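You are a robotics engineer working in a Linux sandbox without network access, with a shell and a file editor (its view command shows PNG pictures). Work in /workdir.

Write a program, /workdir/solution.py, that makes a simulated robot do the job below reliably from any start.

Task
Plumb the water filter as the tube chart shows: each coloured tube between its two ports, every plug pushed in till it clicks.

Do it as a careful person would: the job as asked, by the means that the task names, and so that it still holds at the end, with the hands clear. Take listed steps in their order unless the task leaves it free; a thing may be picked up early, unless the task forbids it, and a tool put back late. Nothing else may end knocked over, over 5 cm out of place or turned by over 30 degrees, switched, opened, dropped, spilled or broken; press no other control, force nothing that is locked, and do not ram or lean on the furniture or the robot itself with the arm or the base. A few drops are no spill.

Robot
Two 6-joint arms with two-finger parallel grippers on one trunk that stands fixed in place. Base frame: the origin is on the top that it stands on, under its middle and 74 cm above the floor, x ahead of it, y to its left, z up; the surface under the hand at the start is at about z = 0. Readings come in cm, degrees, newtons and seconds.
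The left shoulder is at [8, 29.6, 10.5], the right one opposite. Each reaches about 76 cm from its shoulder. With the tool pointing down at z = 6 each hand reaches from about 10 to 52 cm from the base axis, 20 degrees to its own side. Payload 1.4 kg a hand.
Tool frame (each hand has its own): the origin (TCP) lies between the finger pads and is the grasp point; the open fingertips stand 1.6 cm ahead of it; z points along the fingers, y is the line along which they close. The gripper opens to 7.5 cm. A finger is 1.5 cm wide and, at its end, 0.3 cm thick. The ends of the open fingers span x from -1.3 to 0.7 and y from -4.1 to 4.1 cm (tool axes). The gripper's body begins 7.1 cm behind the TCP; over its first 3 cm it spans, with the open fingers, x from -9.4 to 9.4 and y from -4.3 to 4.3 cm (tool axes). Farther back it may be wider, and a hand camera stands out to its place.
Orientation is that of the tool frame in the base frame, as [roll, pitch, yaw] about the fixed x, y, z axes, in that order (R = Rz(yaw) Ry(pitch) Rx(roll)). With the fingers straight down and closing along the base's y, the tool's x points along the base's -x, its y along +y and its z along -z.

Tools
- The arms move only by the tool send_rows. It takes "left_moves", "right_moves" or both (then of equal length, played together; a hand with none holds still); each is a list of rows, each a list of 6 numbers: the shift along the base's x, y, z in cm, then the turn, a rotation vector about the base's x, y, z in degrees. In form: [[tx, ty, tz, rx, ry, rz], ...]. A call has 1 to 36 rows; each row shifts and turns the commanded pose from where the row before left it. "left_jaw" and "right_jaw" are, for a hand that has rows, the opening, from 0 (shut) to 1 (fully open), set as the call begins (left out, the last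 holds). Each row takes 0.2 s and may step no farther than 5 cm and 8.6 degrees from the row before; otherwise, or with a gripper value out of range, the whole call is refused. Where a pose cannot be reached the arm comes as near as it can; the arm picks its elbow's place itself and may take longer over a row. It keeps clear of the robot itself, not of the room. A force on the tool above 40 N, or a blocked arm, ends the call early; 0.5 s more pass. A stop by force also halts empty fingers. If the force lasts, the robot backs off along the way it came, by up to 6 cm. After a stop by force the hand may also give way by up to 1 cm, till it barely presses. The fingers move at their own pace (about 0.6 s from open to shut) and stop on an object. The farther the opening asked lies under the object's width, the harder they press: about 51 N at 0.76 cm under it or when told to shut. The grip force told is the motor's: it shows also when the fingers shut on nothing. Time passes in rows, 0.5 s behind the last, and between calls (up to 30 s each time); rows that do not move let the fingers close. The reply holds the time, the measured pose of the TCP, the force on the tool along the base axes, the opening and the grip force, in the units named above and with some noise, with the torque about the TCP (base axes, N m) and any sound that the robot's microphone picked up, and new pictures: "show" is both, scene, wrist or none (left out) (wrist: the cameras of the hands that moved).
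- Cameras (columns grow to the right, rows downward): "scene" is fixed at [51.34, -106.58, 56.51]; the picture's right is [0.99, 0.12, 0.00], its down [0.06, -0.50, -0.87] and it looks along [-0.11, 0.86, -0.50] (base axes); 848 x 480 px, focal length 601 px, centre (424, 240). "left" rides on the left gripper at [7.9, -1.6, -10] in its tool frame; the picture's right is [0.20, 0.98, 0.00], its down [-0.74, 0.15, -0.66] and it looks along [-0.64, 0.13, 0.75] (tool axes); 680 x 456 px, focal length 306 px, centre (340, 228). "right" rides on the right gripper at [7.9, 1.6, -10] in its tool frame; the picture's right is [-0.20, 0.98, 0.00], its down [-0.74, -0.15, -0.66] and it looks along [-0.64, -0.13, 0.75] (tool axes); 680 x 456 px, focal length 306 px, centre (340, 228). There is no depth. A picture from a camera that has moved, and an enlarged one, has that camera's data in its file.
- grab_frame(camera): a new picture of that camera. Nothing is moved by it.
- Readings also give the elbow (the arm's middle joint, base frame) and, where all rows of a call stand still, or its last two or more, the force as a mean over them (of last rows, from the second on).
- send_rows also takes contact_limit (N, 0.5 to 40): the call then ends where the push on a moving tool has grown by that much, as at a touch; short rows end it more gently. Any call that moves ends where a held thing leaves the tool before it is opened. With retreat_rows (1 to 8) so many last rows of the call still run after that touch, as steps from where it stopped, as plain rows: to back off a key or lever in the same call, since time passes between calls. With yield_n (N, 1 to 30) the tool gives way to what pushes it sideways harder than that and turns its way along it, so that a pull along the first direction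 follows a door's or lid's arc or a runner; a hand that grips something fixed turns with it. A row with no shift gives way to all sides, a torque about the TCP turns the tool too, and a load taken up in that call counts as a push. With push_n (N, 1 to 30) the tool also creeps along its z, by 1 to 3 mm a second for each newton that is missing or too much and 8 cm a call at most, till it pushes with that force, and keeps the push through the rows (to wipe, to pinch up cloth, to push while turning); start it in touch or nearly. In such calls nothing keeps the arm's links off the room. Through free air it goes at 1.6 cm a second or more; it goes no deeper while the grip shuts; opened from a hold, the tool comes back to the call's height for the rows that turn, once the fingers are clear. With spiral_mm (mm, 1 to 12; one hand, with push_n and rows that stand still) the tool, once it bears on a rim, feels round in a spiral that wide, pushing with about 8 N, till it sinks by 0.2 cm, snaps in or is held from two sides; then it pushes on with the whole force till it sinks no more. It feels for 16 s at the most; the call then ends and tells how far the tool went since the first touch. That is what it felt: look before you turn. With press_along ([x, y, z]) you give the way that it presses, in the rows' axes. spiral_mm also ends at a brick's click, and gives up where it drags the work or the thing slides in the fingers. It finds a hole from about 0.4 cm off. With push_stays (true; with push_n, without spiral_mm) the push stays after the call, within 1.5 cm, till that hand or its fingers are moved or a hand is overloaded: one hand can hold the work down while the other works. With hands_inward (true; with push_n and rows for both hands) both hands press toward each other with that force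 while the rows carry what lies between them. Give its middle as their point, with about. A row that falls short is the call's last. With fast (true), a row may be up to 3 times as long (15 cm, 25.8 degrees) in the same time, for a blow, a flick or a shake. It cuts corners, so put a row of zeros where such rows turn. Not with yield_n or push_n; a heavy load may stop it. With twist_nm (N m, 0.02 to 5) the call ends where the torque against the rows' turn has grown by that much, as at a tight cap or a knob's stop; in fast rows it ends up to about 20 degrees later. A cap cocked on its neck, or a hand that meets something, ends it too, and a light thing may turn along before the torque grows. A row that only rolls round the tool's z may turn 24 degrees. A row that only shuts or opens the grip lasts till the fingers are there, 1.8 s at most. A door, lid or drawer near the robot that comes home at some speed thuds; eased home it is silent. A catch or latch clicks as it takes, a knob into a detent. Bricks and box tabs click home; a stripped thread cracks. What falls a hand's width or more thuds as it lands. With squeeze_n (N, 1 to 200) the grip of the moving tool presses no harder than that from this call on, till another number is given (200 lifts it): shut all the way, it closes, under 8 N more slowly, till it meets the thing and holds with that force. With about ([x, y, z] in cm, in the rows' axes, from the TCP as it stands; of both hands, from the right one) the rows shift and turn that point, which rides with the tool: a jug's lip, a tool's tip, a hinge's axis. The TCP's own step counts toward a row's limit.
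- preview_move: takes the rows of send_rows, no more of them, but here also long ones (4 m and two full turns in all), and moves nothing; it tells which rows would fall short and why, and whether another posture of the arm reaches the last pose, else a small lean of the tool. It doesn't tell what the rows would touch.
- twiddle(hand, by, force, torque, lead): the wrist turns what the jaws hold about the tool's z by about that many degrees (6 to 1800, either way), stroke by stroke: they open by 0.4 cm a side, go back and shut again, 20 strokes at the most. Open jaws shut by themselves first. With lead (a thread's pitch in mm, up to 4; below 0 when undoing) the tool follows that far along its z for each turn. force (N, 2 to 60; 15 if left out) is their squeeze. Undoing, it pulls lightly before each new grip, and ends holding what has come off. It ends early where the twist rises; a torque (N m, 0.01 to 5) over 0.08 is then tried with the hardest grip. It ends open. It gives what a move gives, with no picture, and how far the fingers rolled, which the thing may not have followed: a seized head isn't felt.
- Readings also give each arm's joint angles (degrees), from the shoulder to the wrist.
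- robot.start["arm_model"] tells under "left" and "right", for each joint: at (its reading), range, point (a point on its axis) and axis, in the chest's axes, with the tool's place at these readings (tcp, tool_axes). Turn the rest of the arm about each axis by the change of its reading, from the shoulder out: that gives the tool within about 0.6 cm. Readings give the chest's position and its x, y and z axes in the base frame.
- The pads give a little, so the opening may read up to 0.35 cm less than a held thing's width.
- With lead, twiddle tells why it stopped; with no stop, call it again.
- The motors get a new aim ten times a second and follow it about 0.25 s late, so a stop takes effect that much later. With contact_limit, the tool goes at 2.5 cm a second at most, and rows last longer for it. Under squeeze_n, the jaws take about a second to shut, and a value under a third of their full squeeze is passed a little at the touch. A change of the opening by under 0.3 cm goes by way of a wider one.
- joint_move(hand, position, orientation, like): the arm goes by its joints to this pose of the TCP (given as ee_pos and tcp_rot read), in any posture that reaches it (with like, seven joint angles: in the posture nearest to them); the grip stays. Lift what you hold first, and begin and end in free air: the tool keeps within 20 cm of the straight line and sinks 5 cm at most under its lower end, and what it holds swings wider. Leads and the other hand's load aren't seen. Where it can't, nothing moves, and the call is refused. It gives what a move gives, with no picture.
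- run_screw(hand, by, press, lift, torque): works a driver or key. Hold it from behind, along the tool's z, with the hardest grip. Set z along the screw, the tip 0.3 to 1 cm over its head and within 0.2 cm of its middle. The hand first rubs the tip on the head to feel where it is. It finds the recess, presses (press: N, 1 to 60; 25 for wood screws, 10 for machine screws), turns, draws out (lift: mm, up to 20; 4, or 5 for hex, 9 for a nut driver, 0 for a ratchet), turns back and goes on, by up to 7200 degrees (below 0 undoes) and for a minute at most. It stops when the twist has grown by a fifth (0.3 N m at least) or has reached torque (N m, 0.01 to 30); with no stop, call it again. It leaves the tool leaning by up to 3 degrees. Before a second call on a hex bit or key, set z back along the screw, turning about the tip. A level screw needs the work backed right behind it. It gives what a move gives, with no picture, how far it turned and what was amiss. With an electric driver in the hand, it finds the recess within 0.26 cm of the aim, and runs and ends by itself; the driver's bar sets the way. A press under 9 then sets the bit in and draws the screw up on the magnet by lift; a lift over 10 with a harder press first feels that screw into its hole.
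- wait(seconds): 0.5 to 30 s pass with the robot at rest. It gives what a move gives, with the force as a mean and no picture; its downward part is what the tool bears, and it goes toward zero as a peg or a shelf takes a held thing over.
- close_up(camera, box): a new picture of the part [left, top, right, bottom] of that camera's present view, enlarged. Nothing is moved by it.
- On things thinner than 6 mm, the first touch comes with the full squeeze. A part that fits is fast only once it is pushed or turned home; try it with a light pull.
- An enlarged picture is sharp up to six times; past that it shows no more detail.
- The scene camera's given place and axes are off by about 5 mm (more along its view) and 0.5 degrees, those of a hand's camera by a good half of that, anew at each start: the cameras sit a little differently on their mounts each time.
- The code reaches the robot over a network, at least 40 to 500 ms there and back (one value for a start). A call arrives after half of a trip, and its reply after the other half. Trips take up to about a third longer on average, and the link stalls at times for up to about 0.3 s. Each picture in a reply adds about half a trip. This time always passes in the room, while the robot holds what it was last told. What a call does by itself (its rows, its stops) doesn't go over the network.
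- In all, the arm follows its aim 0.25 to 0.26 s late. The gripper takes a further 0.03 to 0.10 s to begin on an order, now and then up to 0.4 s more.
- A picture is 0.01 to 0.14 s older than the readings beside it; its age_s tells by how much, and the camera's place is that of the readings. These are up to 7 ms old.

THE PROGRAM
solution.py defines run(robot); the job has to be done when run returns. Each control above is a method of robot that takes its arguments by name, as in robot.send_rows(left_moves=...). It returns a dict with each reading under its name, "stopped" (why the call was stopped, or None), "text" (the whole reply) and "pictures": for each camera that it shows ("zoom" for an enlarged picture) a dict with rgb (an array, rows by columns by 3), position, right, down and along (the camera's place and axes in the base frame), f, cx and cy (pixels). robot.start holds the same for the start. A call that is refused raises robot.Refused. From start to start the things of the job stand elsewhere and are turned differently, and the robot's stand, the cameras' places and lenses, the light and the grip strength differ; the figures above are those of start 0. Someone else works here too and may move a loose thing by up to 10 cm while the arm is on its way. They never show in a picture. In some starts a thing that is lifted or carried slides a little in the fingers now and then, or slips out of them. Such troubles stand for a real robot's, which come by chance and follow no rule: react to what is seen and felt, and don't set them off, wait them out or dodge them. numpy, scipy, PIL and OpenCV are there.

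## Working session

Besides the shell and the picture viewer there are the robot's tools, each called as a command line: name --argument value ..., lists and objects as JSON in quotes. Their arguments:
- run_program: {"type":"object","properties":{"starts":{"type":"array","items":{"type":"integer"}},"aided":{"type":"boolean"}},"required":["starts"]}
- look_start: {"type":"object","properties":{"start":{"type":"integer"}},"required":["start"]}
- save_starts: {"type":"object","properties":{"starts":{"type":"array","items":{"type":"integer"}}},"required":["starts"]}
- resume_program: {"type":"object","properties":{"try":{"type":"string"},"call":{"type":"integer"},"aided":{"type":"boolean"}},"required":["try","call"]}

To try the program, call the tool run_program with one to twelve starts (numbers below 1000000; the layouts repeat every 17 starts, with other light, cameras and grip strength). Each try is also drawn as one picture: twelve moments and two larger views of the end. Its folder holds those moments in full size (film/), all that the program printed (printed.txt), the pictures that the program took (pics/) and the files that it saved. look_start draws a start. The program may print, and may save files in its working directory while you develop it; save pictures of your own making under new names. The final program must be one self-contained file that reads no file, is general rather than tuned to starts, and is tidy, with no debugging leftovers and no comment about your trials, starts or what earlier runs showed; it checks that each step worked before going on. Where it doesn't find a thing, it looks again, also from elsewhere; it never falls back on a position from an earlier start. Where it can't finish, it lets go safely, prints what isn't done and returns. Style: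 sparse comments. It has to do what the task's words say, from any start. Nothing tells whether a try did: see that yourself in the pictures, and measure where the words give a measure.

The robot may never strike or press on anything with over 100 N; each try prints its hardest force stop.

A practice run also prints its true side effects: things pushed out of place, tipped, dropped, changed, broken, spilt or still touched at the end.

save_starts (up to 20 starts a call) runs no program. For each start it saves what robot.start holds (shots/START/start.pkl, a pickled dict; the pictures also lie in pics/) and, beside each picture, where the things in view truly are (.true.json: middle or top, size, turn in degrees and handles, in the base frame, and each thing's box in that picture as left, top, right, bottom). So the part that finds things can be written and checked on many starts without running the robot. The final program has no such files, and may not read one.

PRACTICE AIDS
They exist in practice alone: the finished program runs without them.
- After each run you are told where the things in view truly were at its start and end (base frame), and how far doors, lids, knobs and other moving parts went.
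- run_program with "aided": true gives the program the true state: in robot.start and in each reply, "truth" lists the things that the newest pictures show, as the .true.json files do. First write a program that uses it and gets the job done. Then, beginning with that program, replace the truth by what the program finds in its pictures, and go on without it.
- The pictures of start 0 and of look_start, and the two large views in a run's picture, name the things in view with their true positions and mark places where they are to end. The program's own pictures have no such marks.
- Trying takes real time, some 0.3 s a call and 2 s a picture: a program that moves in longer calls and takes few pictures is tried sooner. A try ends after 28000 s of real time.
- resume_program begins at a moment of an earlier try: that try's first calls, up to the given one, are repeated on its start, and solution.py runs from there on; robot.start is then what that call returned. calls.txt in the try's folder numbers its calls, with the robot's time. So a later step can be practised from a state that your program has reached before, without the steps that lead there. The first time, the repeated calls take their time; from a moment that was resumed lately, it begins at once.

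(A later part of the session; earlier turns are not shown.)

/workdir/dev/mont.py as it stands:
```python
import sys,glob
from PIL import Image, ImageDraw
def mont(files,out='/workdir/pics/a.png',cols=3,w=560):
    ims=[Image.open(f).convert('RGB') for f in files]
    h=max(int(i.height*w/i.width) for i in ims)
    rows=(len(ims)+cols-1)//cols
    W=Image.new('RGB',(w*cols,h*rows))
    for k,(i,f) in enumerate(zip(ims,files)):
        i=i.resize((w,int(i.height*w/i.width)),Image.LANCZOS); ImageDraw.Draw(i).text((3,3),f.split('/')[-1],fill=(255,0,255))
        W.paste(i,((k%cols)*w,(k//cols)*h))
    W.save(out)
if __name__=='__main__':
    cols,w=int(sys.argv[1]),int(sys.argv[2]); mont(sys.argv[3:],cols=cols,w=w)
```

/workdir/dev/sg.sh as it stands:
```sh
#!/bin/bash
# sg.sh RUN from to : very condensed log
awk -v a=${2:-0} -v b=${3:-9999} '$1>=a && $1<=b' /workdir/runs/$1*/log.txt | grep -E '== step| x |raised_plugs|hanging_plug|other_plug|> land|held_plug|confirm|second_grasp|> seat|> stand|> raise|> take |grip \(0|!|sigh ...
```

```bash
cd /workdir/runs/041_start130; ls; ls film | head -20; sed -n 326,340p calls.txt | cut -c1-260
```

```text
calls.txt
data.pkl
film
film.png
log.txt
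pics
printed.txt
solution.py
state_104.pkl
state_118.pkl
state_155.pkl
state_16.pkl
state_182.pkl
state_196.pkl
state_210.pkl
state_236.pkl
state_257.pkl
state_272.pkl
state_298.pkl
state_30.pkl
state_319.pkl
state_335.pkl
state_362.pkl
state_383.pkl
state_40.pkl
state_400.pkl
state_415.pkl
state_447.pkl
state_67.pkl
state_90.pkl
00_0s.png
01_22s.png
02_85s.png
03_110s.png
04_162s.png
05_213s.png
06_301s.png
07_380s.png
08_533s.png
09_668s.png
10_866s.png
11_927s.png
326 655.0 s send_rows
327 656.4 s send_rows
328 658.8 s send_rows
329 667.8 s send_rows
330 673.2 s send_rows
331 675.7 s send_rows
332 676.9 s send_rows
333 678.1 s send_rows
334 679.5 s send_rows
335 681.0 s send_rows
336 683.2 s send_rows
337 683.3 s grab_frame
338 687.5 s send_rows
339 687.8 s grab_frame
340 689.4 s send_rows
```

```bash
cd /workdir/dev; grep -n -B1 -A1 "leant" ../runs/041_start130/log.txt | cut -c1-420 | head -30; echo; grep -n "leant" ../runs/037_start143/log.txt | cut -c1-300; ls ../runs/041_start130/pics | sed -n 1,400p | grep png | tr '\n' ' ' | cut -c1-3000
```

```text
398- 330  673   < travel ([  3.63   2.45 108.62  80.19 118.43 -26.34]) = None err [-0.35  0.1  -1.64  1.44 -0.41  0.01] [1.2s]
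399: 332  677       !  ['the right forearm leant on something, up to 7 N'] F [0.0, -0.3, 2.4] at [27.89, -38.27, 1.83]
400: 333  678       !  ['the right forearm leant on something, up to 9 N'] F [2.1, 0.8, 2.9] at [27.65, -38.33, 1.67]
401- 333  678   < settle  = None err [ 0.95  0.01 -0.01] rot [-0.15 -2.21 -0.05] 
402: 334  680       !  ['the right forearm leant on something, up to 8 N'] F [3.8, -0.6, 5.0] at [27.9, -38.68, 1.89]
403- 334  680   < grip (2.60) = 2.58  
404: 335  681      !  ['the right forearm leant on something, up to 8 N'] F [0.1, -0.2, -1.0] at [22.84, -38.23, 6.82]
405- 335  681  == step orange [] cpu 57 real 1512

263: 160  336       !  ['right hand out of reach, approached as far as the arm can: row 13 (row 13: the arm would meet the other arm; short by 1.9 cm and 6.0 degrees)', 'the left upper arm leant on something, up to 5 N'] F [-1.2, -6.2, 0.1] at [11.71, 22.18, 11.14]
264: 161  337       !  ['right hand out of reach, approached as far as the arm can: row 2 (row 2: the arm would meet the other arm; short by 1.3 cm and 3.0 degrees)', 'the left upper arm leant on something, up to 6 N'] F [-0.1, -4.3, 1.6] at [11.78, 22.25, 11.2]
268: 162  338       !  ['the left upper arm leant on something, up to 8 N'] F [-0.5, -4.9, 2.5] at [11.8, 22.1, 11.13]
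270: 163  340      !  ['the left upper arm leant on something, up to 6 N'] F [0.4, -2.4, -0.6] at [14.87, 24.76, 13.38]
000_left.png 000_right.png 000_scene.png 006_right.png 008_right.png 011_right.png 014_right.png 017_right.png 019_right.png 022_right.png 025_right.png 028_right.png 044_right.png 047_right.png 057_right.png 059_right.png 069_right.png 070_zoom.png 089_right.png 091_right.png 095_right.png 102_right.png 103_zoom.png 115_right.png 118_right.png 131_right.png 134_right.png 147_right.png 150_right.png 157_right.png 158_zoom.png 188_right.png 191_right.png 193_right.png 201_right.png 202_zoom.png 218_right.png 220_right.png 233_right.png 235_right.png 248_right.png 250_right.png 257_right.png 258_zoom.png 260_right.png 268_right.png 276_right.png 278_right.png 280_right.png 286_right.png 287_zoom.png 298_right.png 301_right.png 314_right.png 317_right.png 325_right.png 326_zoom.png 328_right.png 333_right.png 342_right.png 344_right.png 346_right.png 351_right.png 352_zoom.png 364_right.png 367_right.png 381_right.png 383_right.png 391_right.png 392_zoom.png 394_right.png 401_right.png 409_right.png 411_right.png 413_right.png 419_right.png 420_zoom.png 432_right.png 434_right.png 449_right.png 451_right.png 465_right.png 467_right.png 474_right.png 475_zoom.png 477_right.png 490_right.png 498_right.png 500_right.png 502_right.png 507_right.png 508_zoom.png 521_right.png 523_right.png 
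```

View /workdir/runs/041_start130/film/11_927s.png

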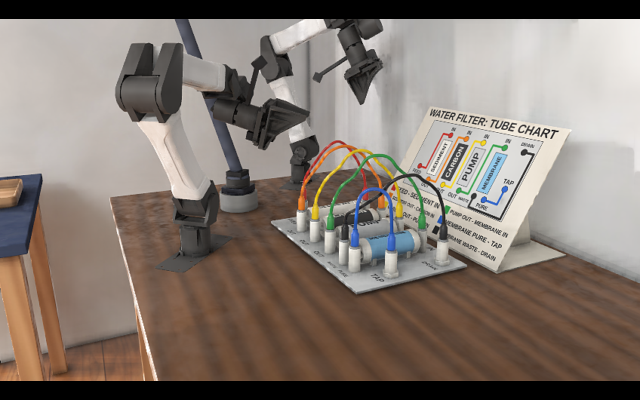

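View /workdir/runs/041_start130/film/09_668s.png

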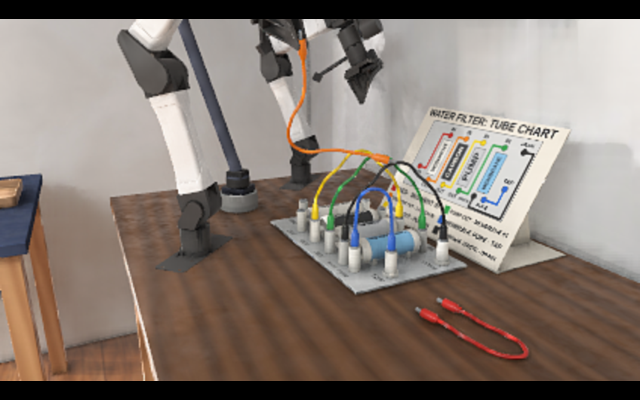

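```bash
cd /workdir/parts; grep -n "def \|^class " p*.py | awk -F: '{printf "%s:%s:%s\n",$1,$2,$3}' | cut -c1-130 | sed -n 1,220p
```

```text
p1_geometry.py:51:def unit(v)
p1_geometry.py:56:def norm(v)
p1_geometry.py:60:def heading(degrees)
p1_geometry.py:65:def azimuth(v)
p1_geometry.py:69:def angle(a, b)
p1_geometry.py:73:def wrap(degrees)
p1_geometry.py:77:def turn(v)
p1_geometry.py:83:def turn_vector(R)
p1_geometry.py:87:def turn_onto(a, b)
p1_geometry.py:91:def pose(R, p)
p1_geometry.py:98:def nudge(v)
p1_geometry.py:102:def flat_pose(x, y, yaw)
p1_geometry.py:106:def shifted(T, d)
p1_geometry.py:110:def inverse(T)
p1_geometry.py:115:def apply(T, points)
p1_geometry.py:122:def grid(*axes)
p1_geometry.py:126:def in_parts(function, values, size=250)
p1_geometry.py:130:def links(hand, q)
p1_geometry.py:136:    def ray(a)
p1_geometry.py:152:def forward(hand, q)
p1_geometry.py:156:def joints(hand, T)
p1_geometry.py:178:def sprung(q, point, wrench)
p1_geometry.py:186:def joint_room(q)
p1_geometry.py:190:def tool_axes(axis, closing, theta)
p2_calibration.py:1:class View
p2_calibration.py:4:    def __init__(self, picture, camera, q=None, gap=None)
p2_calibration.py:12:    def project(self, points, camera=None)
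p2_calibration.py:16:    def ray(self, uv)
p2_calibration.py:20:    def sample(self, image, uv, outside=np.nan)
p2_calibration.py:25:    def sample_at(self, image, points)
p2_calibration.py:33:    def sees(self, points)
p2_calibration.py:39:    def hide(self, points, pad=0)
p2_calibration.py:48:    def on_level(self, uv, height)
p2_calibration.py:52:    def pixels(self)
p2_calibration.py:59:def disc(inner, outer, step)
p2_calibration.py:66:def port_likeness(grey, step)
p2_calibration.py:70:    def stats(kernel)
p2_calibration.py:80:def port_candidates(view, frame, half)
p2_calibration.py:90:def locate_ports(view, ports, reach)
p2_calibration.py:112:def peak_offset(three)
p2_calibration.py:117:def resect(view, points, pixels, shift, tilt)
p2_calibration.py:121:    def errors(v)
p2_calibration.py:128:def find_board(view, near=None)
p2_calibration.py:159:def match_board(view, board, empty, reach)
p2_calibration.py:166:    def errors(v)
p2_calibration.py:173:class Calibration
p2_calibration.py:183:    def __init__(self, hand, mount)
p2_calibration.py:188:    def board(self)
p2_calibration.py:192:    def board(self, T)
p2_calibration.py:196:    def mount(self)
p2_calibration.py:199:    def foot(self, v)
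p2_calibration.py:203:    def bias(self, q, v)
p2_calibration.py:208:        def lever(point, pivot, axis=side)
p2_calibration.py:217:    def tool(self, q, v=None)
p2_calibration.py:221:    def reading(self, T)
p2_calibration.py:226:    def stand(self)
p2_calibration.py:232:    def note(self, view, found, pixels)
p2_calibration.py:240:    def fit(self)
p2_calibration.py:243:        def errors(v)
p2_calibration.py:255:def calibrate(cal, views)
p2_calibration.py:280:def reading_pose(reply, hand)
p2_calibration.py:284:def camera_pose(picture)
p3_room.py:1:def finger_spheres(gap)
p3_room.py:17:def body_spheres(hand, q, tool, gap)
p3_room.py:28:def own_room(q, centres, radii)
p3_room.py:39:def rod_distance(points, parts)
p3_room.py:50:def cylinder_distance(radial, axial)
p3_room.py:54:def rods(line, radius)
p3_room.py:60:def move_rods(T, parts)
p3_room.py:64:class Room
p3_room.py:67:    def __init__(self, cal, parked)
p3_room.py:79:    def across(self, bearing)
p3_room.py:83:    def filter_rods(self)
p3_room.py:90:    def span_table(self)
p3_room.py:97:    def overhang(self, points)
p3_room.py:100:    def firm_distance(self, points, table=True)
p3_room.py:121:    def tube_distance(self, points, ignore=())
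p3_room.py:127:    def distance(self, points, ignore=())
p3_room.py:131:    def clearances(self, q, gap, ignore=(), load=None)
p3_room.py:146:    def clearance(self, q, gap, ignore=(), load=None)
p3_room.py:149:    def waypoints(self, ends, count, height)
p3_room.py:162:    def route(self, start, goal, gap, load=None)
p3_room.py:170:        def free(q)
p3_room.py:176:        def obstacle(a, b)
p3_room.py:194:def shortest_way(nodes, obstacle, tries)
p3_room.py:225:def joint_line(a, b, step)
p4_arm.py:1:class Setback(Exception)
p4_arm.py:5:class Arm
p4_arm.py:8:    def __init__(self, robot)
p4_arm.py:15:    def posture(self, hand='right')
p4_arm.py:19:    def tool(self)
p4_arm.py:23:    def gap(self)
p4_arm.py:27:    def force(self)
p4_arm.py:30:    def send(self, poses, hand='right', start=None, rest=2, gap=None, **options)
p4_arm.py:55:    def follow(self, postures, hand='right', **options)
p4_arm.py:66:    def travel(self, goal, gap=None, load=None)
p4_arm.py:81:    def slide(self, *goals, step=1.5, **options)
p4_arm.py:90:    def settle(self, goal, point=(0, 0, 0), tries=4)
p4_arm.py:97:    def press(self, point, *stages)
p4_arm.py:114:    def sink(self)
p4_arm.py:122:    def back_off(self)
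p4_arm.py:134:    def grip(self, gap, **options)
p4_arm.py:138:    def view(self, picture)
p4_arm.py:144:    def look(self)
p4_arm.py:147:    def close_up(self, point, half)
p4_arm.py:158:def pose_line(a, b, step)
p4_arm.py:164:def hide_fingers(view, tool)
p5_sight.py:9:def ramp(value, low, high)
p5_sight.py:13:def plate_colour(views, board)
p5_sight.py:21:def tint(view, colour, white)
p5_sight.py:38:def spine(middle, axis, places)
p5_sight.py:43:def plug_outline(eye, middle, axis)
p5_sight.py:71:def plug_match(shots, middle, axis, blur)
p5_sight.py:93:def fit_plug(shots, middle, axis, spread, frame=np.eye(3), pull=0.0)
p5_sight.py:98:    def placed(v)
p5_sight.py:109:def sharp_edges(view)
p5_sight.py:121:def rim_pattern(view, middle, axis, closing)
p5_sight.py:136:def held_plug(view, tool, grip)
p5_sight.py:143:    def placed(v)
p5_sight.py:161:def slid_grips(grip)
p5_sight.py:168:def likeness_at(shots, points)
p5_sight.py:173:def average(values, axis=0)
p5_sight.py:177:def plug_spots(shots, points, count, combine)
p5_sight.py:197:def distinct(found, least)
p5_sight.py:205:def table_grid(centre, reach, step, height)
p5_sight.py:210:def lying_plugs(shots, centre, reach, least=0.45)
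p5_sight.py:224:def sag(length)
p5_sight.py:229:def leaning(seat, away, middle)
p5_sight.py:235:def hanging_plug(shots, room, seat, away, length, rest)
p5_sight.py:237:    def odds(middles, axes)
p5_sight.py:244:    def merged(match)
p5_sight.py:261:def raised_plugs(shots, room, centre, reach)
p5_sight.py:266:    def fits(middles, axes)
p5_sight.py:279:def tube_trace(shots, plugs)
p5_sight.py:290:def chart_points(u, w)
p5_sight.py:295:def read_chart(views, board, white)
p5_sight.py:303:    def colours(places)
p5_sight.py:308:    def score(places)
p5_sight.py:324:def filter_view(view, room)
p5_sight.py:340:def table_view(view, room)
p6_plan.py:9:def usual_grip(theta)
p6_plan.py:16:def slant_of(grip)
p6_plan.py:20:def grip_of(tool, middle, axis)
p6_plan.py:25:def holding(grip, middle, axis, closing)
p6_plan.py:31:def spun(axis, theta, spin)
p6_plan.py:38:def grasps(middle, axis, theta, spin=0.0)
p6_plan.py:43:def drawn_back(T, axis, back, up)
p6_plan.py:48:def u_line(middle, axis, side, length)
p6_plan.py:55:def hanging_line(middle, axis, side, length)
p6_plan.py:64:def densify(line, parts=3)
p6_plan.py:69:def plug_rod(middle, axis)
p6_plan.py:73:def arch_rods(a, b, axis, length)
p6_plan.py:86:def ease(room, poses, gap, ignore=(), enough=36, bonus=0.0, spare=4)
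p6_plan.py:106:def port_ease(room, port, grip, colour, hover, spare=4)
p6_plan.py:117:def withdrawal(T, axis, back, early, late, parts)
p6_plan.py:123:def way_out(room, T, axis, gap)
p6_plan.py:135:def lift_of(plug)
p6_plan.py:139:def way_up(room, T, plug)
p6_plan.py:151:def setting_down(plug, goal)
p6_plan.py:157:def second_grasp(room, colour, seat, plug, length, ends, move=np.eye(4))
p6_plan.py:178:def end_ease(room, port, other, colour)
p6_plan.py:185:def perch(room, seat, away)
p6_plan.py:197:def rest_place(room, seat, away, length)
p6_plan.py:207:def other_rests(room, seat, away, length)
p6_plan.py:215:def detour_rating(room, colour, seat, away, length, ends)
p6_plan.py:223:def first_ports(room, colour, ports, length)
p6_plan.py:248:def plumbing_order(room, tubes)
p6_plan.py:253:    def rating(tube, done)
p6_plan.py:267:def pick_ways(T, lift)
p6_plan.py:271:def finger_room(plug, closing, others, gap)
p6_plan.py:282:def places_to_lay(room, colour, length, side, start, theta)
p6_plan.py:303:def lay_way(room, colour, grip, places)
p6_plan.py:320:def lies_flat(plug)
p6_plan.py:324:def pick_options(room, colour, plugs)
p6_plan.py:347:def turning_pick(room, colour, options, places)
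p6_plan.py:357:def vantage(room, now, gap, points, slopes, distances, apart=(), ignore=(), wide=False)
p7_job.py:8:class Tube
p7_job.py:9:    def __init__(self, colour, ports)
p7_job.py:18:class Job
p7_job.py:19:    def __init__(self, robot)
p7_job.py:27:    def port(self, index)
p7_job.py:30:    def shots(self, tube, views)
p7_job.py:33:    def survey(self)
p7_job.py:63:    def note_lying(self, tube, plugs, trace=())
p7_job.py:72:    def look_at(self, points, slopes, distances, *more)
p7_job.py:79:    def follow_filter(self, view)
p7_job.py:103:    def search_spots(self, tube)
p7_job.py:111:    def plugs_near(self, tube, spot, expected)
p7_job.py:128:    def find_free(self, tube)
p7_job.py:146:    def another_view(self, tube, spots, views, slopes, distances, wide)
p7_job.py:152:    def find_raised(self, tube, centre, reach, views=())
p7_job.py:164:    def find_hanging(self, tube)
p7_job.py:186:    def confirm(self, tube, plug, closing, lies)
p7_job.py:197:    def close_on(self, T, middle, axis, side, behind=0)
p7_job.py:209:    def take(self, tube, plug, theta, spin, skew, others)
p7_job.py:228:    def take_hanging(self, tube, plug, theta, spin, behind=0)
p7_job.py:236:    def load(self, tube)
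p7_job.py:240:        def points(tool)
p7_job.py:246:    def still_holds(self, least=1.05)
p7_job.py:250:    def lift(self, tube)
p7_job.py:257:    def lay_down(self, tube, T)
p7_job.py:270:    def places(self, tube, start, anyhow)
p7_job.py:276:    def first_plug(self, tube)
p7_job.py:302:    def put_back(self, tube, places)
p7_job.py:310:    def second_plug(self, tube)
p7_job.py:326:    def raise_plug(self, tube, plug)
p7_job.py:340:    def stand(self, tube, goal)
p7_job.py:353:    def stance(self, tube)
p7_job.py:357:    def note_hanging(self, tube, plug)
p7_job.py:361:    def tip(self)
p7_job.py:364:    def over(self, hole, bearing, height, back=0.0)
p7_job.py:369:    def depth(self)
p7_job.py:372:    def sight_hole(self, tube, port)
p7_job.py:394:    def measure_grip(self)
p7_job.py:406:    def best_bearing(self, tube, hole, bearing, hover)
p7_job.py:418:    def other_plug(self, tube, rest=None)
p7_job.py:426:    def land(self, tube, hole, bearing, shift)
p7_job.py:435:    def seat(self, tube, port, bearing, hover)
p7_job.py:466:    def find_hole(self, hole, bearing, odds)
p7_job.py:495:    def push_home(self, hole, bearing, seen)
```

```bash
cd /workdir/dev; sed -n 385,408p ../runs/041_start130/log.txt | cut -c1-260; W=170 ./sg.sh 041_start153 | grep -v "held_plug\|sight_hole" | sed -n 1,75p
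```

```text
 320  641   < travel ([ 79.94  20.67 101.43  33.38 118.09 -86.15]) = None err [-0.06  0.11 -0.45  0.87  0.25  0.27] 
 321  641   < follow_filter  = False [ 37.53 -15.63  45.34] 
 321  641   < lying_plugs  = (([33.85 14.19  0.75] [ 0.52 -0.85  0.  ] 0.98) ([29.37 11.51  0.75] [ 0.53 -0.85  0.  ] 0.97)) [29.1, 12.1, 0.8] y-159 t90 [33.5, 14.8, 0.8] y42 t90 
 321  641  < find_free  = (([33.85 14.19  0.75] [ 0.52 -0.85  0.  ] 0.98) ([29.37 11.51  0.75] [ 0.53 -0.85  0.  ] 0.97))  
 321  641  < first_ports  = {1:(2.88 10 190.00) -1:(0.83 1 210.00)}  [0.7s]
 321  641  < pick_options  =  [(0.75, -1, 115, 0, -10), (0.55, -1, 120, 0, -20), (0.53, 1, -115, 0, 0), (0.26, 1, 115, 7, -10), (0.22, 1, 120, 0, -30)] 
 321  641  > take (orange ([29.37 11.51  0.75] [ 0.53 -0.85  0.  ] 0.97) -115.00 0.00 0.00 (([33.85 14.19  0.75] [ 0.52 -0.85  0.  ] 0.98)))
 323  652   < travel ([ 47.04  36.22  77.34  59.22  63.31 109.34] 3.40) = None err [ 0.61  0.33 -1.29  0.84  0.49 -0.15] 
 324  652   confirm ([29.53 11.43  0.75] [ 0.5  -0.86  0.  ] [0.98]) from ([29.37 11.51  0.75] [ 0.53 -0.85  0.  ]) [29.1, 12.1, 0.8] y-159 t90 [33.5, 14.8, 0.8] y42 t90
 326  655   < settle  = None err [0.07 0.01 0.06] rot [ 0.24 -0.04 -0.3 ] 
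 327  656   < grip (0.00) = 1.32  
 327  656  > lift (orange)
 328  659  > lay_down (orange [ 26.85 -38.9    2.02])
 330  673   < travel ([  3.63   2.45 108.62  80.19 118.43 -26.34]) = None err [-0.35  0.1  -1.64  1.44 -0.41  0.01] [1.2s]
 332  677       !  ['the right forearm leant on something, up to 7 N'] F [0.0, -0.3, 2.4] at [27.89, -38.27, 1.83]
 333  678       !  ['the right forearm leant on something, up to 9 N'] F [2.1, 0.8, 2.9] at [27.65, -38.33, 1.67]
 333  678   < settle  = None err [ 0.95  0.01 -0.01] rot [-0.15 -2.21 -0.05] 
 334  680       !  ['the right forearm leant on something, up to 8 N'] F [3.8, -0.6, 5.0] at [27.9, -38.68, 1.89]
 334  680   < grip (2.60) = 2.58  
 335  681      !  ['the right forearm leant on something, up to 8 N'] F [0.1, -0.2, -1.0] at [22.84, -38.23, 6.82]
 335  681  == step orange [] cpu 57 real 1512
 335  681  > find_free (orange)
 336  683   < travel ([  6.09  -4.1  117.09  72.95 102.86 -33.01]) = None err [-0.3   0.29 -0.55  0.26 -0.06  0.27] 
 337  683   < follow_filter  = False [ 37.53 -15.63  45.34] 
16 == step blue []
18 > take (blue ([12.9 1.01 0.75] [0.84 -0.54 0. ] 0.92) -90.00 0.00 0.00 
20 confirm ([13.49 0.84 0.75] [0.84 -0.55 0. ] [0.85]) | [12.5, -4.0, 0.8]t90 [15.3, 0.4, 0.8]t90
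23 < grip (0.00) = 1.31 
29 == step blue []
31 > take (blue ([25.41 -47.62 0.75] [0.98 -0.17 0. ] 0.99) -41.00 0.00 0.00 
33 confirm ([25.5 -47.45 0.75] [0.98 -0.2 0. ] [0.56]) | [25.8, -53.3, 0.8]t90 [26.9, -48.0, 0.8]t90
36 < grip (0.00) = 1.30 
38 > seat (blue 6 280.00 (3.50 3.90))
49 ! ['heard: snap'] F [1.3, -1.6, 19.8] at [37.43, -41.46, 7.69]
54 == step blue [(6)]
58 < hanging_plug = ([34.01 -37.22 6.2 ] [0.18 -0.1 -0.98] 0.74) [35.4, -37.8, 5.8]t10 [38.7, -40.3, 6.9]t1 
58 second_grasp (1.51 -40.00 90.00 270.00)
60 confirm ([34.06 -37.07 6.19] [0.18 -0.1 -0.98] [0.62]) | [35.4, -37.8, 5.8]t10 [38.7, -40.3, 6.9]t1
65 < grip (0.00) = 1.32 
66 > seat (blue 5 270.00 (1.50 3.00))
72 ! ['heard: snap'] F [1.0, -0.3, 19.6] at [30.24, -41.6, 7.87]
77 == step black []
79 > take (black ([59.71 -33.06 0.75] [-0.85 0.53 0. ] 0.75) 120.00 0.00 0.00 
81 confirm ([59.7 -33.25 0.75] [-0.88 0.47 0. ] [0.6]) | [60.6, -33.7, 0.8]t90
84 < grip (0.00) = 1.28 
91 == step black []
93 > take (black ([13.74 -47.46 0.75] [-0.88 0.47 0. ] 0.63) -95.00 0.00 20.00 
95 confirm ([13.33 -47.2 0.75] [-0.88 0.48 0. ] [0.78]) | [14.3, -47.3, 0.8]t90
98 < grip (0.00) = 1.32 
104 == step black []
106 > take (black ([19.69 -55.76 0.75] [0.67 -0.75 0. ] 0.64) -41.00 0.00 0.00 
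108 confirm ([20.03 -55.45 0.75] [0.71 -0.7 0. ] [0.37]) | [26.8, -48.2, 0.8]t90
111 < grip (0.00) = 1.32 
113 > seat (black 7 160.00 (3.50 3.90))
120 ! ['heard: snap'] F [2.5, 0.2, 18.5] at [46.82, -30.43, 8.46]
125 == step black [(7)]
129 < hanging_plug = ([42.11 -33.5 4.51] [0.11 0.01 -0.99] 0.63) [43.6, -33.9, 4.5]t12 
129 second_grasp (0.01 -30.00 270.00 140.00)
131 confirm ([42.2 -33.48 4.52] [0.11 0.01 -0.99] [0.49]) | [43.6, -33.9, 4.5]t12
132 ! stopped in row 6 (right hand): limit F [-0.8, -0.1, 0.8] at [43.25, -32.43, 7.4]
134 == step black [(7)]
138 < hanging_plug = ([42.17 -33.39 5.06] [0.17 0.02 -0.98] 0.66) [43.6, -34.1, 4.5]t11 
138 second_grasp (0.41 -35.00 280.00 140.00)
140 confirm ([42.08 -33.6 5.04] [0.17 0.02 -0.98] [0.53]) | [43.6, -34.1, 4.5]t11
141 ! stopped in row 8 (right hand): limit F [-0.5, -1.0, -0.2] at [43.31, -32.19, 7.59]
147 == step black [(7)]
151 < hanging_plug = ([42.11 -33.59 5. ] [0.18 0.08 -0.98] 0.62) [43.6, -34.1, 4.5]t11 
151 second_grasp (0.18 -35.00 280.00 150.00)
153 confirm ([42.14 -33.64 5. ] [0.18 0.08 -0.98] [0.53]) | [43.6, -34.1, 4.5]t11
157 < grip (0.00) = 1.34 
158 > seat (black 4 150.00 (1.50 3.00))
164 ! ['heard: snap'] F [0.9, 0.5, 20.5] at [29.16, -36.41, 9.32]
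169 == step green []
171 > take (green ([-3.2 -13.88 0.75] [0.79 -0.61 0. ] 0.84) -95.00 0.00 40.00 
173 confirm ([-2.51 -14.13 0.75] [0.8 -0.6 0. ] [1.01]) | [-1.0, -14.5, 0.8]t90 [2.1, -10.4, 0.8]t90
178 < grip (0.00) = 2.28 
178 x take the fingers missed its plug
180 == step green []
182 > take (green ([-2.24 -14.48 0.75] [0.84 -0.55 0. ] 1.02) -80.00 0.00 40.00 
184 confirm ([-2.08 -14.44 0.75] [0.84 -0.54 0. ] [1.02]) | [-0.7, -14.9, 0.8]t90 [2.2, -10.4, 0.8]t90
187 < grip (0.00) = 2.54 
187 x take the fingers missed its plug
193 == step green []
197 < raised_plugs = (([0.53 -10.09 0.87] [0.85 -0.52 -0.06] 0.77) ([-2.44 -14.93 1. ] [0.83 -0.55 -0.08] 0.75)) [-0.8, -15.3, 0.8]t90 [2.2, -10.4, 0.8]t90 
197 > take (green ([-2.38 -14.97 0.75] [0.83 -0.56 0. ] 1.02) 95.00 0.00 10.00 
199 confirm ([-2.58 -14.71 0.75] [0.82 -0.57 0. ] [0.91]) | [-0.8, -15.3, 0.8]t90 [2.2, -10.4, 0.8]t90
204 < grip (0.00) = 1.33 
211 == step green []
213 > take (green ([15.09 -48.76 0.75] [-0.87 0.5 0. ] 0.86) -95.00 0.00 30.00 
215 confirm ([14.71 -48.53 0.75] [-0.87 0.5 0. ] [1.01]) | [19.6, -43.0, 0.8]t90 [15.7, -48.7, 0.8]t90
218 < grip (0.00) = 1.34 
224 == step green []
226 > take (green ([18.18 -53.62 0.75] [0.45 -0.89 0. ] 0.96) -41.00 0.00 0.00 
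228 confirm ([18.25 -53.58 0.75] [0.44 -0.9 0. ] [0.35]) | [19.5, -54.1, 0.8]t90 [27.4, -48.5, 0.8]t90
231 < grip (0.00) = 1.30 
234 > seat (green 8 170.00 (3.50 3.90))
236 > land (green [41.55 -26.87 6.1 ] 170.00 [0.29 -0.29 -0. ])
238 < hanging_plug = ([38.16 -29.42 9.37] [0.1 0.04 -0.99] 0.44) [43.3, -27.3, 11.3]t1 [39.6, -29.8, 8.7]t11 
238 < other_plug (green) = [38.16 -29.42 0. ] 
```

```bash
cd /workdir/parts; sed -n 1,192p p3_room.py; sed -n 282,318p p6_plan.py; sed -n 86,104p p6_plan.py; sed -n 257,309p p7_job.py
```

```text
def finger_spheres(gap):
    """Spheres (x, y, z, radius, margin) that fill the two fingers, in the tool's axes."""
    spots = [(0.15, 1.25, 0.35), (0.35, 0.4, 0.4), (-0.8, 0.45, 0.4), (0.25, -0.7, 0.5), (-1.3, -0.7, 0.5)]
    spots += [(x, -2.0, 0.7) for x in (0.05, -1.1, -2.1)] + [(x, -3.7, 1.0) for x in (-0.2, -1.8, -3.4)]
    spots += [(x, -5.8, 1.3) for x in (-0.5, -2.5, -4.4, -6.2, -8.0)]
    return np.array([(x, side * (gap / 2 + r - 0.1), z, r, 0.4 * r - 0.14) for x, z, r in spots for side in (-1, 1)])


HAND = np.array([(x, y, -8.4, 1.6, 0.4) for x in (-0.6, -3.1, -5.5, -7.9) for y in (-3, -1, 1, 3)]
                + [(-8.8, y, -7.7, 0.7, 0.4) for y in np.linspace(-3.8, 3.8, 7)]
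                + [(-8.6, y, -5.3, 0.7, 0.4) for y in np.linspace(-3, 3, 6)]
                + [(-4.4, 0, z, 3.2, 0.5) for z in (-11, -13.8, -16.6)]
                + [(x, 0.8, -12, 0.7, 0.2) for x in (0.5, 2, 3.5, 5, 6.5)] + [(8.6, 1.6, -11, 1.7, 0.2)])
MARKS = np.array([(0, 0, 1), (8.6, 1.6, -11), (-9, 0, -6)])  # the fingertips, the camera and the heel


def body_spheres(hand, q, tool, gap):
    """Centres, radii and margins of spheres that fill the hand and the arm."""
    (shoulder, elbow, root, wrist, centre, outward), _ = links(hand, q)
    fixed = np.concatenate([finger_spheres(gap), HAND])
    arm = [centre - 6.4 * outward, centre - 3.2 * outward, (wrist + centre) / 2 - 4 * outward, elbow, root]
    arm += [wrist + k * (root - wrist) for k in (0, 0.2, 0.4, 0.6, 0.8)]
    arm += [elbow + k * (shoulder - elbow) for k in (0.2, 0.4)]
    return (np.concatenate([apply(tool, fixed[:, :3]), np.stack(arm, -2)], -2),
            np.r_[fixed[:, 3], [3.3] * len(arm)], np.r_[fixed[:, 4], [0.8] * len(arm)])


def own_room(q, centres, radii):
    """How far the right hand keeps from its own upper arm and foot, and the wrist from the first joint's axis."""
    (shoulder, elbow, _, _, wrist, _), as_read = links('right', q)
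    hand, upper = centres[:, :-9], (elbow - shoulder)[:, None]
    t = np.clip(((hand - shoulder[:, None]) * upper).sum(-1) / UPPER ** 2, 0, 1)
    room = np.minimum(norm(hand - shoulder[:, None] - t[..., None] * upper) - 3.5,
                      np.maximum(norm(hand[..., :2] - SHOULDER['right'][:2]) - 5.5, hand[..., 2] - 16)) - radii[:-9]
    camera = norm(apply(as_read, MARKS[1]) - shoulder) - 7.2  # the robot itself bars anything nearer
    return np.min([room.min(1), camera, ((wrist - shoulder) * heading(q[:, 0])).sum(1) - 2], 0)


def rod_distance(points, parts):
    """Each point's distance from the nearest rod."""
    points, parts = np.asarray(points, np.float32), np.asarray(parts, np.float32)
    a, d = parts[:, :3], parts[:, 3:6] - parts[:, :3]
    length = np.maximum((d * d).sum(1), 1e-6)
    along = points @ d.T - (a * d).sum(1)
    t = np.clip(along / length, 0, 1)
    square = (points * points).sum(1)[:, None] - 2 * points @ a.T + (a * a).sum(1) + t * (t * length - 2 * along)
    return (np.sqrt(np.maximum(square, 0)) - parts[:, 6]).min(1)


def cylinder_distance(radial, axial):
    return np.hypot(np.maximum(radial, 0), np.maximum(axial, 0)) + np.minimum(np.maximum(radial, axial), 0)


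def rods(line, radius):
    """A polyline as rows of (start, end, radius)."""
    line = np.asarray(line, float)
    return np.c_[line[:-1], line[1:], np.broadcast_to(radius, len(line) - 1)]


def move_rods(T, parts):
    parts[:, :6] = apply(T, parts[:, :6].reshape(-1, 3)).reshape(-1, 6)


class Room:
    """What the right arm has to keep clear of."""

    def __init__(self, cal, parked):
        self.cal, self.chart = cal, None
        left = forward('left', parked)
        centres, radii, _ = body_spheres('left', parked, left, 0)
        self.robot = np.concatenate([
            rods(apply(left, [(-0.5, 0, -1), (-4.4, 0, -11), (-4.4, 0, -16)]), [4.5, 8]),
            np.c_[centres, centres, radii + 1][-13:], rods([(0, 0, 0), (0, 0, 4)], 9),
            rods([(0, 0, 8), (-18, 0, 70)], 6.5), rods([(6, 30, 0), (6, 30, 22)], 6),
            *[rods([(x, y - 8.5, -1), (x, y + 8.5, -1)], 2.6) for x in (4, 8) for y in (-30, 30)]])
        self.tubes, self.plugged, self.table = {}, set(), None
        self.mishaps = []  # poses of the tool at which something went wrong

    def across(self, bearing):
        """Directions that are given from the filter's x."""
        return heading(bearing + azimuth(self.cal.board[:3, 0]))

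    def filter_rods(self):
        board = self.cal.board
        parts = [rods(apply(board, [(x, y, 0), (x, y, PORT_TOP - 1.1)]), 1.15) for x, y in PORTS.values()]
        parts += [rods(apply(board, [(x, y, CARTRIDGE_HEIGHT) for x in (-4.9, 4.9)]), 2.4) for y in CARTRIDGES]
        parts += [rods(apply(board, PORT_XYZ[k] + [[0, 0, 0], [0, 0, 2.2]]), 0.85) for k in self.plugged]
        return np.concatenate(parts)

    def span_table(self):
        """Takes the table to reach at least as far as the things that stand and lie on it."""
        corners = [apply(self.cal.board, np.stack(grid([-12.5, 12.5], [-20.5, 20.5], [0]), 1)),
                   apply(self.chart, np.stack(grid([0, 10], [-CHART_HALF, CHART_HALF], [0]), 1)),
                   [(2, -40, 0), (2, 40, 0), (-4, 0, 0)], *[v[:, :3] for v in self.tubes.values()]]
        self.table = ConvexHull(np.concatenate(corners)[:, :2]).equations

    def overhang(self, points):
        return (points[..., :2] @ self.table[:, :2].T + self.table[:, 2]).max(-1)

    def firm_distance(self, points, table=True):
        """How far each point is from the nearest firm thing."""
        flat = points.reshape(-1, 3)
        local = apply(inverse(self.cal.board), flat)
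        x, y, z = local.T
        ports = np.hypot(x[:, None] - PORT_XYZ[:, 0], y[:, None] - PORT_XYZ[:, 1])
        crest = np.hypot(abs(y[:, None] - CARTRIDGES).min(1), z - CARTRIDGE_HEIGHT)
        plugs = ports[:, list(self.plugged)].min(1, initial=99)
        out = np.min([rod_distance(flat, self.robot), (abs(local) - BOARD_HALF).max(1), z + 99 * (not table),
                      cylinder_distance(crest - CARTRIDGE_RADIUS, abs(x) - CARTRIDGE_HALF),
                      cylinder_distance(ports.min(1) - PORT_RADIUS, z - PORT_TOP),
                      cylinder_distance(plugs - PLUG_RADIUS, z - PORT_TOP - 3)], 0)
        if self.chart is not None:
            x, y, z = apply(inverse(self.chart), flat).T
            lean = np.radians(CHART_LEAN)
            face = z * np.sin(lean) - x * np.cos(lean)
            top = z - CHART_HEIGHT * np.cos(lean)
            out = np.minimum(out, np.maximum(np.maximum(face, top), abs(y) - CHART_HALF) - 0.5)
            out = np.minimum(out, 14 - x)
        return out.reshape(points.shape[:-1])

    def tube_distance(self, points, ignore=()):
        parts = [v for name, v in self.tubes.items() if name not in ignore]
        if not parts:
            return np.full(points.shape[:-1], 99.0)
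        return rod_distance(points.reshape(-1, 3), np.concatenate(parts)).reshape(points.shape[:-1])

    def distance(self, points, ignore=()):
        """How far each point is from all that stands or lies on the table."""
        return np.minimum(self.firm_distance(points, False), self.tube_distance(points, ignore))

    def clearances(self, q, gap, ignore=(), load=None):
        """The least room, beyond the margins, to firm things and to tubes in each of the postures q."""
        q = np.atleast_2d(q)
        out = np.full((len(q), 2), -9.0)
        valid = np.isfinite(q).all(1)
        for part in np.array_split(np.flatnonzero(valid), 1 + valid.sum() // 20) if valid.any() else ():
            tool = self.cal.tool(q[part])
            centres, radii, margins = body_spheres('right', q[part], tool, gap)
            out[part, 0] = np.minimum((self.firm_distance(centres) - radii - margins).min(1),
                                      own_room(q[part], centres, radii))
            out[part, 1] = (self.tube_distance(centres, ignore) - radii - margins).min(1)
            if load is not None:
                out[part, 1] = np.minimum(out[part, 1], self.distance(load(tool), ignore).min(1) - 1)
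        return out

    def clearance(self, q, gap, ignore=(), load=None):
        return self.clearances(q, gap, ignore, load).min(1)

    def waypoints(self, ends, count, height):
        """Postures over the two ends of a way, and others scattered between and above them."""
        up, back = grid([5., 11, 18], [0., 7])
        tools = self.cal.tool(ends)[:, None]
        raised = self.cal.reading(shifted(tools, up[:, None] * UP - back[:, None] * tools[..., :3, 2] * [1, 1, 0]))
        rng = np.random.default_rng(count)
        mix = np.clip(rng.choice([0, 0.5, 1], (count, 1)) + rng.normal(0, 0.25, (count, 6)), 0, 1)
        scatter = rng.normal([0, -14, -8, 0, 0, 0], [12, 15, 15, 15, 15, 15], (count, 6))
        scatter *= rng.uniform(0.6, 1.5, (count, 1))
        scatter += height * rng.uniform([0, 0, 0, 0, 0, -1], 1, (count, 6)) * [0, -15, -50, 40, 0, 60]
        nodes = np.r_[raised.reshape(-1, 6), ends[0] + mix * (ends[1] - ends[0]) + scatter]
        return np.clip(nodes[np.isfinite(nodes).all(1)], Q_LOW + 5, Q_HIGH - 5)

    def route(self, start, goal, gap, load=None):
        """Postures from start to goal, joined by free straight lines in the joints; or None.

        Where there is no other way, a tube may be brushed near the two ends.
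        """
        ends = np.array([start, goal])
        least, places = self.clearance(ends, gap, (), load) - 0.3, apply(self.cal.tool(ends), MARKS)

        def free(q):
            away = norm(apply(self.cal.tool(q), MARKS)[:, None] - places).max(2)
            firm, soft = self.clearances(q, gap, (), load).T
            wanted = np.minimum(margin, (least + 0.1 * margin * np.maximum(away - 3, 0)).min(1))
            return np.minimum(firm, soft + brush * (away.min(1) < 22)) >= wanted

        def obstacle(a, b):
            line = joint_line(a, b, 2.5)
            for q in (line[k::4] for k in (2, 0, 1, 3) if k < len(line)):
                blocked = q[~free(q)]
                if len(blocked):
                    return blocked[len(blocked) // 2]
            return None

        for margin, count, height, brush in ((2, 140, 0, 0), (1.6, 200, 0.8, 0), (1, 300, 0.3, 1.5), (0.8, 360, 1, 4)):
            if obstacle(start, goal) is None:
                return ends
            nodes = self.waypoints(ends, count, height)
            way = shortest_way(np.r_[ends, nodes[free(nodes)]], obstacle, count)
            if way is not None:
                return way
        return None

def places_to_lay(room, colour, length, side, start, theta):
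    """Free places (midway between the plugs), directions, tool poses and ratings for a tube to be picked at a slant."""
    x, y, yaw = grid(np.arange(-20, 75, 2.5), np.arange(-90, 35, 2.5), np.arange(0, 360, 10.))
    centre = np.stack([x, y, np.full_like(x, PLUG_RADIUS)], 1)
    keep = np.maximum(room.overhang(centre), room.overhang(centre - length * heading(yaw)) - 3) < 0
    keep[keep] = np.repeat(room.firm_distance(centre[::36], False) > 4, 36)[keep]
    centre, yaw = centre[keep], yaw[keep]
    for swing in (10, -10):
        middle = centre - side * U_WIDTH / 2 * heading(yaw + 90)
        q = in_parts(room.cal.reading, pick_ways(grasps(middle, heading(yaw + swing), theta), 9), 1000)
        keep = (joint_room(q).min(1) > 6) & ((theta == SLANT) | (abs(q[:, 0, 5]) < 70))
        centre, yaw, middle = centre[keep], yaw[keep], middle[keep]
    line = densify(u_line(middle, heading(yaw), side * heading(yaw + 90), length), 2)
    firm = in_parts(lambda part: room.firm_distance(part, False).min(1), line)
    soft = in_parts(lambda part: room.tube_distance(part, (colour,)).min(1), line)
    rated = 0.3 * (np.minimum(np.minimum(firm, soft + 0.5), 3.5) - 3.5)
    rated -= (norm(centre - start) + norm(centre - room.cal.board[:3, 3])) / 150
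    picks = np.hstack([pick_ways(grasps(middle, heading(yaw + swing), theta), 9)[:, ::2] for swing in (10, -10)])
    return [values[firm > 1.5] for values in (centre, yaw, picks, rated - (theta != SLANT))]


def lay_way(room, colour, grip, places):
    """The rating and the tool pose for laying down a tube; its other plug is on the grip's side grip[2]."""
    centre, yaw, picks, rated = (np.repeat(values, 3, 0) for values in places)
    theta, axis = slant_of(grip), heading(yaw)
    closing = spun(axis, theta, np.tile([0., -20, 20], len(places[0])))
    dip = np.radians(max(-SLANT - abs(theta), 0) if theta < 0 else max(60 - theta, 0))
    T = holding(grip, centre - grip[2] * U_WIDTH / 2 * spun(axis, theta, 0.0) + (0.15 + PLUG_TIP * np.sin(dip)) * UP,
                np.cos(dip) * axis - np.sin(dip) * UP, closing)
    T = shifted(T, np.maximum(0.25 - apply(T, FINGERTIPS)[..., 2].min(-1), 0)[:, None] * UP)
    ways, rated = pick_ways(T, LIFT), rated - 0.8 * abs(closing[:, 2])
    keep = joint_room(room.cal.reading(ways)).min(1) > 4
    if not keep.any():
        return -9, None
    rated = ease(room, np.concatenate([ways[keep], picks[keep]], 1), 2.6, (colour,), 12, rated[keep])
    return rated.max(), T[keep][rated.argmax()]

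def ease(room, poses, gap, ignore=(), enough=36, bonus=0.0, spare=4):
    """How comfortable each sequence of tool poses is: about 1 at best, below -5 if it is not possible.

    The most promising ones are tried till enough are found.
    """
    q = room.cal.reading(poses)
    limber = np.minimum(joint_room(q).min(-1) - spare, 12) / 20
    for T in room.mishaps:
        bonus = bonus - 0.5 * (norm(apply(poses[:, 0], MARKS) - apply(T, MARKS)).max(1) < 3.5)
    order = np.argsort(-limber - bonus)
    order, rated = order[limber[order] > 0][:300], np.full(len(q), -9.0)
    for part in np.array_split(order, 1 + len(order) // 20):
        firm, soft = room.clearances(q[part].reshape(-1, 6), gap, ignore).reshape(q[part].shape[:2] + (2,)).min(1).T
        roomy = 1.5 * np.minimum(firm, 0.2) + 0.3 * np.minimum(soft, 0.6) + 0.4 * np.minimum(soft + 0.6, 0)
        rated[part] = np.where(firm < -0.25, -9, limber[part] + roomy)
        if (rated > 0).sum() >= enough:
            break
    return rated + bonus

    def lay_down(self, tube, T):
        arm = self.arm
        arm.travel(self.cal.reading(shifted(T, LIFT * UP)), load=self.load(tube))
        self.still_holds(0.3)
        arm.slide(shifted(T, 0.6 * UP))
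        arm.settle(T, tries=2)
        middle, axis, side = self.held
        middle, axis = apply(T, middle), unit(T[:3, :3] @ axis * [1, 1, 0])
        self.note_lying(tube, [(middle + k * side * U_WIDTH * T[:3, 1], axis, 1) for k in (0, 1)])
        arm.grip(2.6)
        self.held = None
        arm.slide(shifted(T, 6 * UP), step=2)

    def places(self, tube, start, anyhow):
        """Where a tube may be laid to be picked at the slant, or (with anyhow) else from straight above."""
        places = [places_to_lay(self.room, tube.colour, tube.length, tube.side, start, theta)
                  for theta in ((SLANT, PLUMB) if anyhow else (SLANT,))]
        return [np.concatenate(values) for values in zip(*places)]

    def first_plug(self, tube):
        """Takes a plug of a free tube to its port, or else lays the tube so that this can be done."""
        plugs = self.find_free(tube)
        tube.plan = tube.plan or first_ports(self.room, tube.colour, tube.ports, tube.length)
        if not tube.plan:
            raise Setback('its ports are out of reach')
        tube.side = max(tube.plan, key=tube.plan.get)
        sides = [side for side in tube.plan if tube.plan[tube.side][0] - tube.plan[side][0] < 0.3 + 0.15 * tube.turns]
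        options = pick_options(self.room, tube.colour, plugs)
        for rating, side, plug, theta, spin, skew, others in options:
            if theta == SLANT and abs(spin) < 10 and rating > -0.3 and side in sides:
                self.take(tube, plug, theta, spin, skew, others)
                self.lift(tube)
                _, port, bearing = tube.plan[side]
                self.arm.travel(self.cal.reading(self.over(self.port(port), bearing, *FIRST)), load=self.load(tube))
                self.seat(tube, port, bearing, FIRST)
                return
        places = self.places(tube, tube.place, tube.turns % 2 == 0)
        option = turning_pick(self.room, tube.colour, options, places)
        if option is None:
            raise Setback('it lies out of reach')
        self.take(tube, *option[2:])
        self.lift(tube)
        self.put_back(tube, places)
        tube.turns, tube.misses = tube.turns + 1, 0

    def put_back(self, tube, places):
        rating, T = lay_way(self.room, tube.colour, self.held, places)
        if rating < -5:
            raise Setback('there is no place to lay it')
        self.lay_down(tube, T)
        if tube.turns > 1:
            self.room.mishaps.append(T)
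```

```bash
cd /workdir/dev; ls -t *.py | head -12; grep -n "state_\|pickle" wrap.py | head; cat pm.py | head -40
```

```text
core.py
b7.py
w8.py
e15a.py
b6.py
b5.py
x_guard2.py
b4.py
b3.py
b2.py
x_guard.py
b1.py
2:import pickle, time, os, json, traceback, functools
103:        pickle.dump(_plain(s, rb), open('state_%d.pkl' % R.n, 'wb')); s.arm.robot = rb
124:        S = pickle.load(open('/workdir/runs/%s/state_%d.pkl' % (resume['try'], resume['call']), 'rb')); now = rb.start; rb.start = S['start']; _Job(s, rb)
138:        pickle.dump(dict(data=[(d[0], d[1], vars(d[2]), *d[3:]) if d[0] == 'view' else d for d in DATA], rows=R.keep, white=JOB.white, values=JOB.cal.values), open('data.pkl', 'wb'))
# pm.py RUN:n RUN:n ... : pictures from several runs, with crest lines
from rl import *
from mont import mont
fs=[];C={}
for a in sys.argv[1:]:
    name,n=a.split(':'); n=int(n); name=name if '_' in name else '027_start'+name
    R=C.setdefault(name,None) or Run(name); C[name]=R
    n=min((k for k in R.vs if k>=n)); B=flat_pose(*R.D['values'][19:])
    v=R.view(n); im=v.rgb[...,::-1].copy(); P=apply(B,PORT_XYZ)
    for k,(u,p) in enumerate(zip(v.project(P),P)):
        if abs(u).max()<2000: cv2.circle(im,tuple(np.int32(u)),2,(255,0,255),-1); cv2.putText(im,'%d'%k,tuple(np.int32(u+8)),0,.4,(255,0,255))
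    fs.append('/tmp/pv%s_%d.png'%(name[-2:],n)); cv2.imwrite(fs[-1],im)
mont(fs,cols=2 if len(fs)<=4 else 3,w=680 if len(fs)<=4 else 520)
```

```bash
cd /workdir/dev; cat b7.py | head -30; sed -n 95,135p wrap.py | cut -c1-220; grep -n "class Run" -A30 rl.py | cut -c1-200
```

```text
from b2 import *
B,OK,left=load(); R=Room(None,PARKED).robot
q=np.array([b[2] for b in B if b[0]==0]); ok=np.array([o[1] for o in OK if o[0]==0])
A=pickle.load(open('allq.pkl','rb')); hit=np.array([a[3] for a in A if a[2] and '125' in a[0]])[::3]
def cam(q,h):
    (sh,*_),T=links('right',q); d=apply(T,MARKS[1])-sh; side=heading(q[:,0]+90); s=(d*side).sum(1)
    return norm(d-np.clip(s,-h,h)[:,None]*side)
def own(q):
    ce,ra,ma=body_spheres('right',q,forward('right',q),3.0); return np.minimum(own_room(q,ce,ra),(rod_distance(ce.reshape(-1,3),R[-4:]).reshape(ce.shape[:2])-ra-ma).min(1))
o=own(q)
for h in (0,1,2,3,4):
    c=cam(q,h); m=cam(q,2)<7.5
    print(h,m.sum(),np.percentile(c[m],[2,10,25,50,75,90]),'hit',cam(hit,h))
for h,r in ((0,7.2),(0,8),(2,7),(2,7.3),(3,7)):
    print(h,r,np.percentile(np.minimum(o,cam(q,h)-r),[10,50,75,90,97,100]))
use=np.array([a[3] for a in A if a[0]>'030' and not a[2] and np.isfinite(a[3]).all() and '125' not in a[0]]); names=[(a[0],a[1]) for a in A if a[0]>'030' and not a[2] and np.isfinite(a[3]).all() and '125' not in a[0]]
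c=cam(use,0); seen=set()
for k in np.argsort(c):
    if c[k]>10: break
    if names[k][0] in seen: continue
    seen.add(names[k][0]); print(names[k],'%.1f'%c[k],use[k],forward('right',use[k])[:3,3])
    lg = Job.let_go
    def let_go(s, tube): SETBACKS[0] += 1; return lg(s, tube)
    Job.let_go = let_go
    st = Job.step
    def step(s, tube):
        CUR[0] = tube.colour; say('== step', tube.colour, tube.seated, 'cpu %.0f real %.0f' % (time.process_time(), time.time() - T0))
        if SETBACKS[0] >= LIMIT['setbacks'] or R.t > LIMIT['time']: raise Abort
        rb, state = s.arm.robot, s.arm.state; s.arm.robot = None
        pickle.dump(_plain(s, rb), open('state_%d.pkl' % R.n, 'wb')); s.arm.robot = rb
        st(s, tube)
    Job.step = step
def _plain(j, rb):
    return dict(white=j.white, offsets=j.offsets, tubes=[vars(t) for t in j.tubes], cal=vars(j.cal), room={k: v for k, v in vars(j.room).items() if k not in ('cal', 'robot')}, start={k: v for k, v in rb.start.items()})
_run = run; _Job = Job.__init__; JOB = None
def run(robot):
    global R
    resume = json.load(open('/workdir/dev/resume.json')).get(os.getcwd().split('start')[-1].split('_')[0]) if os.path.exists('/workdir/dev/resume.json') else None
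    R = Rec(robot, resume['call'] if resume else 0); install()
    def init(s, rb):
        global JOB
        JOB = s
        if not resume:
            _Job(s, rb); me = json.load(open('/workdir/dev/plan.json')).get(os.getcwd().split('start')[-1], {})
            if me.get('order'):
                sv = s.survey
                def survey(): sv(); s.tubes = [t for c in me['order'] for t in s.tubes if t.colour == c]
                s.survey = survey
            if me.get('exec'): s.plumb = lambda: exec(open('/workdir/dev/' + me['exec']).read(), dict(globals(), job=s))
            return
        S = pickle.load(open('/workdir/runs/%s/state_%d.pkl' % (resume['try'], resume['call']), 'rb')); now = rb.start; rb.start = S['start']; _Job(s, rb)
        s.arm.state = now if 'right_ee_pos' in now else rb.wait(seconds=.5)
        s.white = S['white']; s.offsets = S.get('offsets', s.offsets); vars(s.cal).update(S['cal']); vars(s.room).update(S['room']); s.room.plugged = {p for t in S['tubes'] for p in t['seated']}
        for d in S['tubes']: t = Tube(d['colour'], d['ports']); vars(t).update(d); t.plan = None; s.tubes.append(t)
        s.survey = lambda: None
        if resume.get('exec'): s.plumb = lambda: exec(open('/workdir/dev/' + resume['exec']).read(), dict(globals(), job=s))
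        if resume.get('only'): s.plumb = lambda: [s.step(t) for t in s.tubes if t.colour in resume['only'] for _ in range(resume.get('steps', 6)) if len(t.seated) < 2]
    Job.__init__ = init
    try: _run(R)
    except Abort: print('aborted')
    except Exception: traceback.print_exc(file=LOG); print(traceback.format_exc()[-600:])
    finally:
5:class Run:
6-    def __init__(s,name):
7-        s.dir=glob.glob('/workdir/runs/%s*'%name)[0]
8-        class U(pickle.Unpickler):
9-            def find_class(self,m,n):
10-                if hasattr(core,n) and not m.startswith(('numpy','builtins')): return getattr(core,n)
11-                return super().find_class(m,n)
12-        s.U=U
13-        s.D=U(open(s.dir+'/data.pkl','rb')).load(); s.white=s.D['white']
14-        pics=sorted((f for f in glob.glob(s.dir+'/pics/*.png') if not os.path.basename(f).startswith('000')),key=lambda f:int(os.path.basename(f).split('_')[0]))
15-        vs=[d for d in s.D['data'] if d[0]=='view']
16-        s.files={d[1]:f for d,f in zip(vs,pics[-len(vs):])} if len(pics)>=len(vs) else {}; s.vs={d[1]:d for d in vs}
17-    def view(s,n,camera=None,hide=True):
18-        d=s.vs[n]; v=View.__new__(View); vars(v).update(d[2]); v.rgb=cv2.imread(s.files[n])[...,::-1].copy(); v.hidden=np.zeros(v.rgb.shape[:2],np.uint8); v.tool=d[3]; v.truth=d[5]
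19-        if hide: hide_fingers(v,d[3])
20-        if camera is not None: v.camera=camera
21-        return v
22-    def items(s,kind): return [d for d in s.D['data'] if d[0]==kind]
23-    def state(s,n): return s.U(open(s.dir+'/state_%d.pkl'%n,'rb')).load()
24-def tplugs(truth,colour):
25-    T=truth['things'] if isinstance(truth,dict) else truth
26-    return [t for t in T if t['name']==colour+' tube plug']
```

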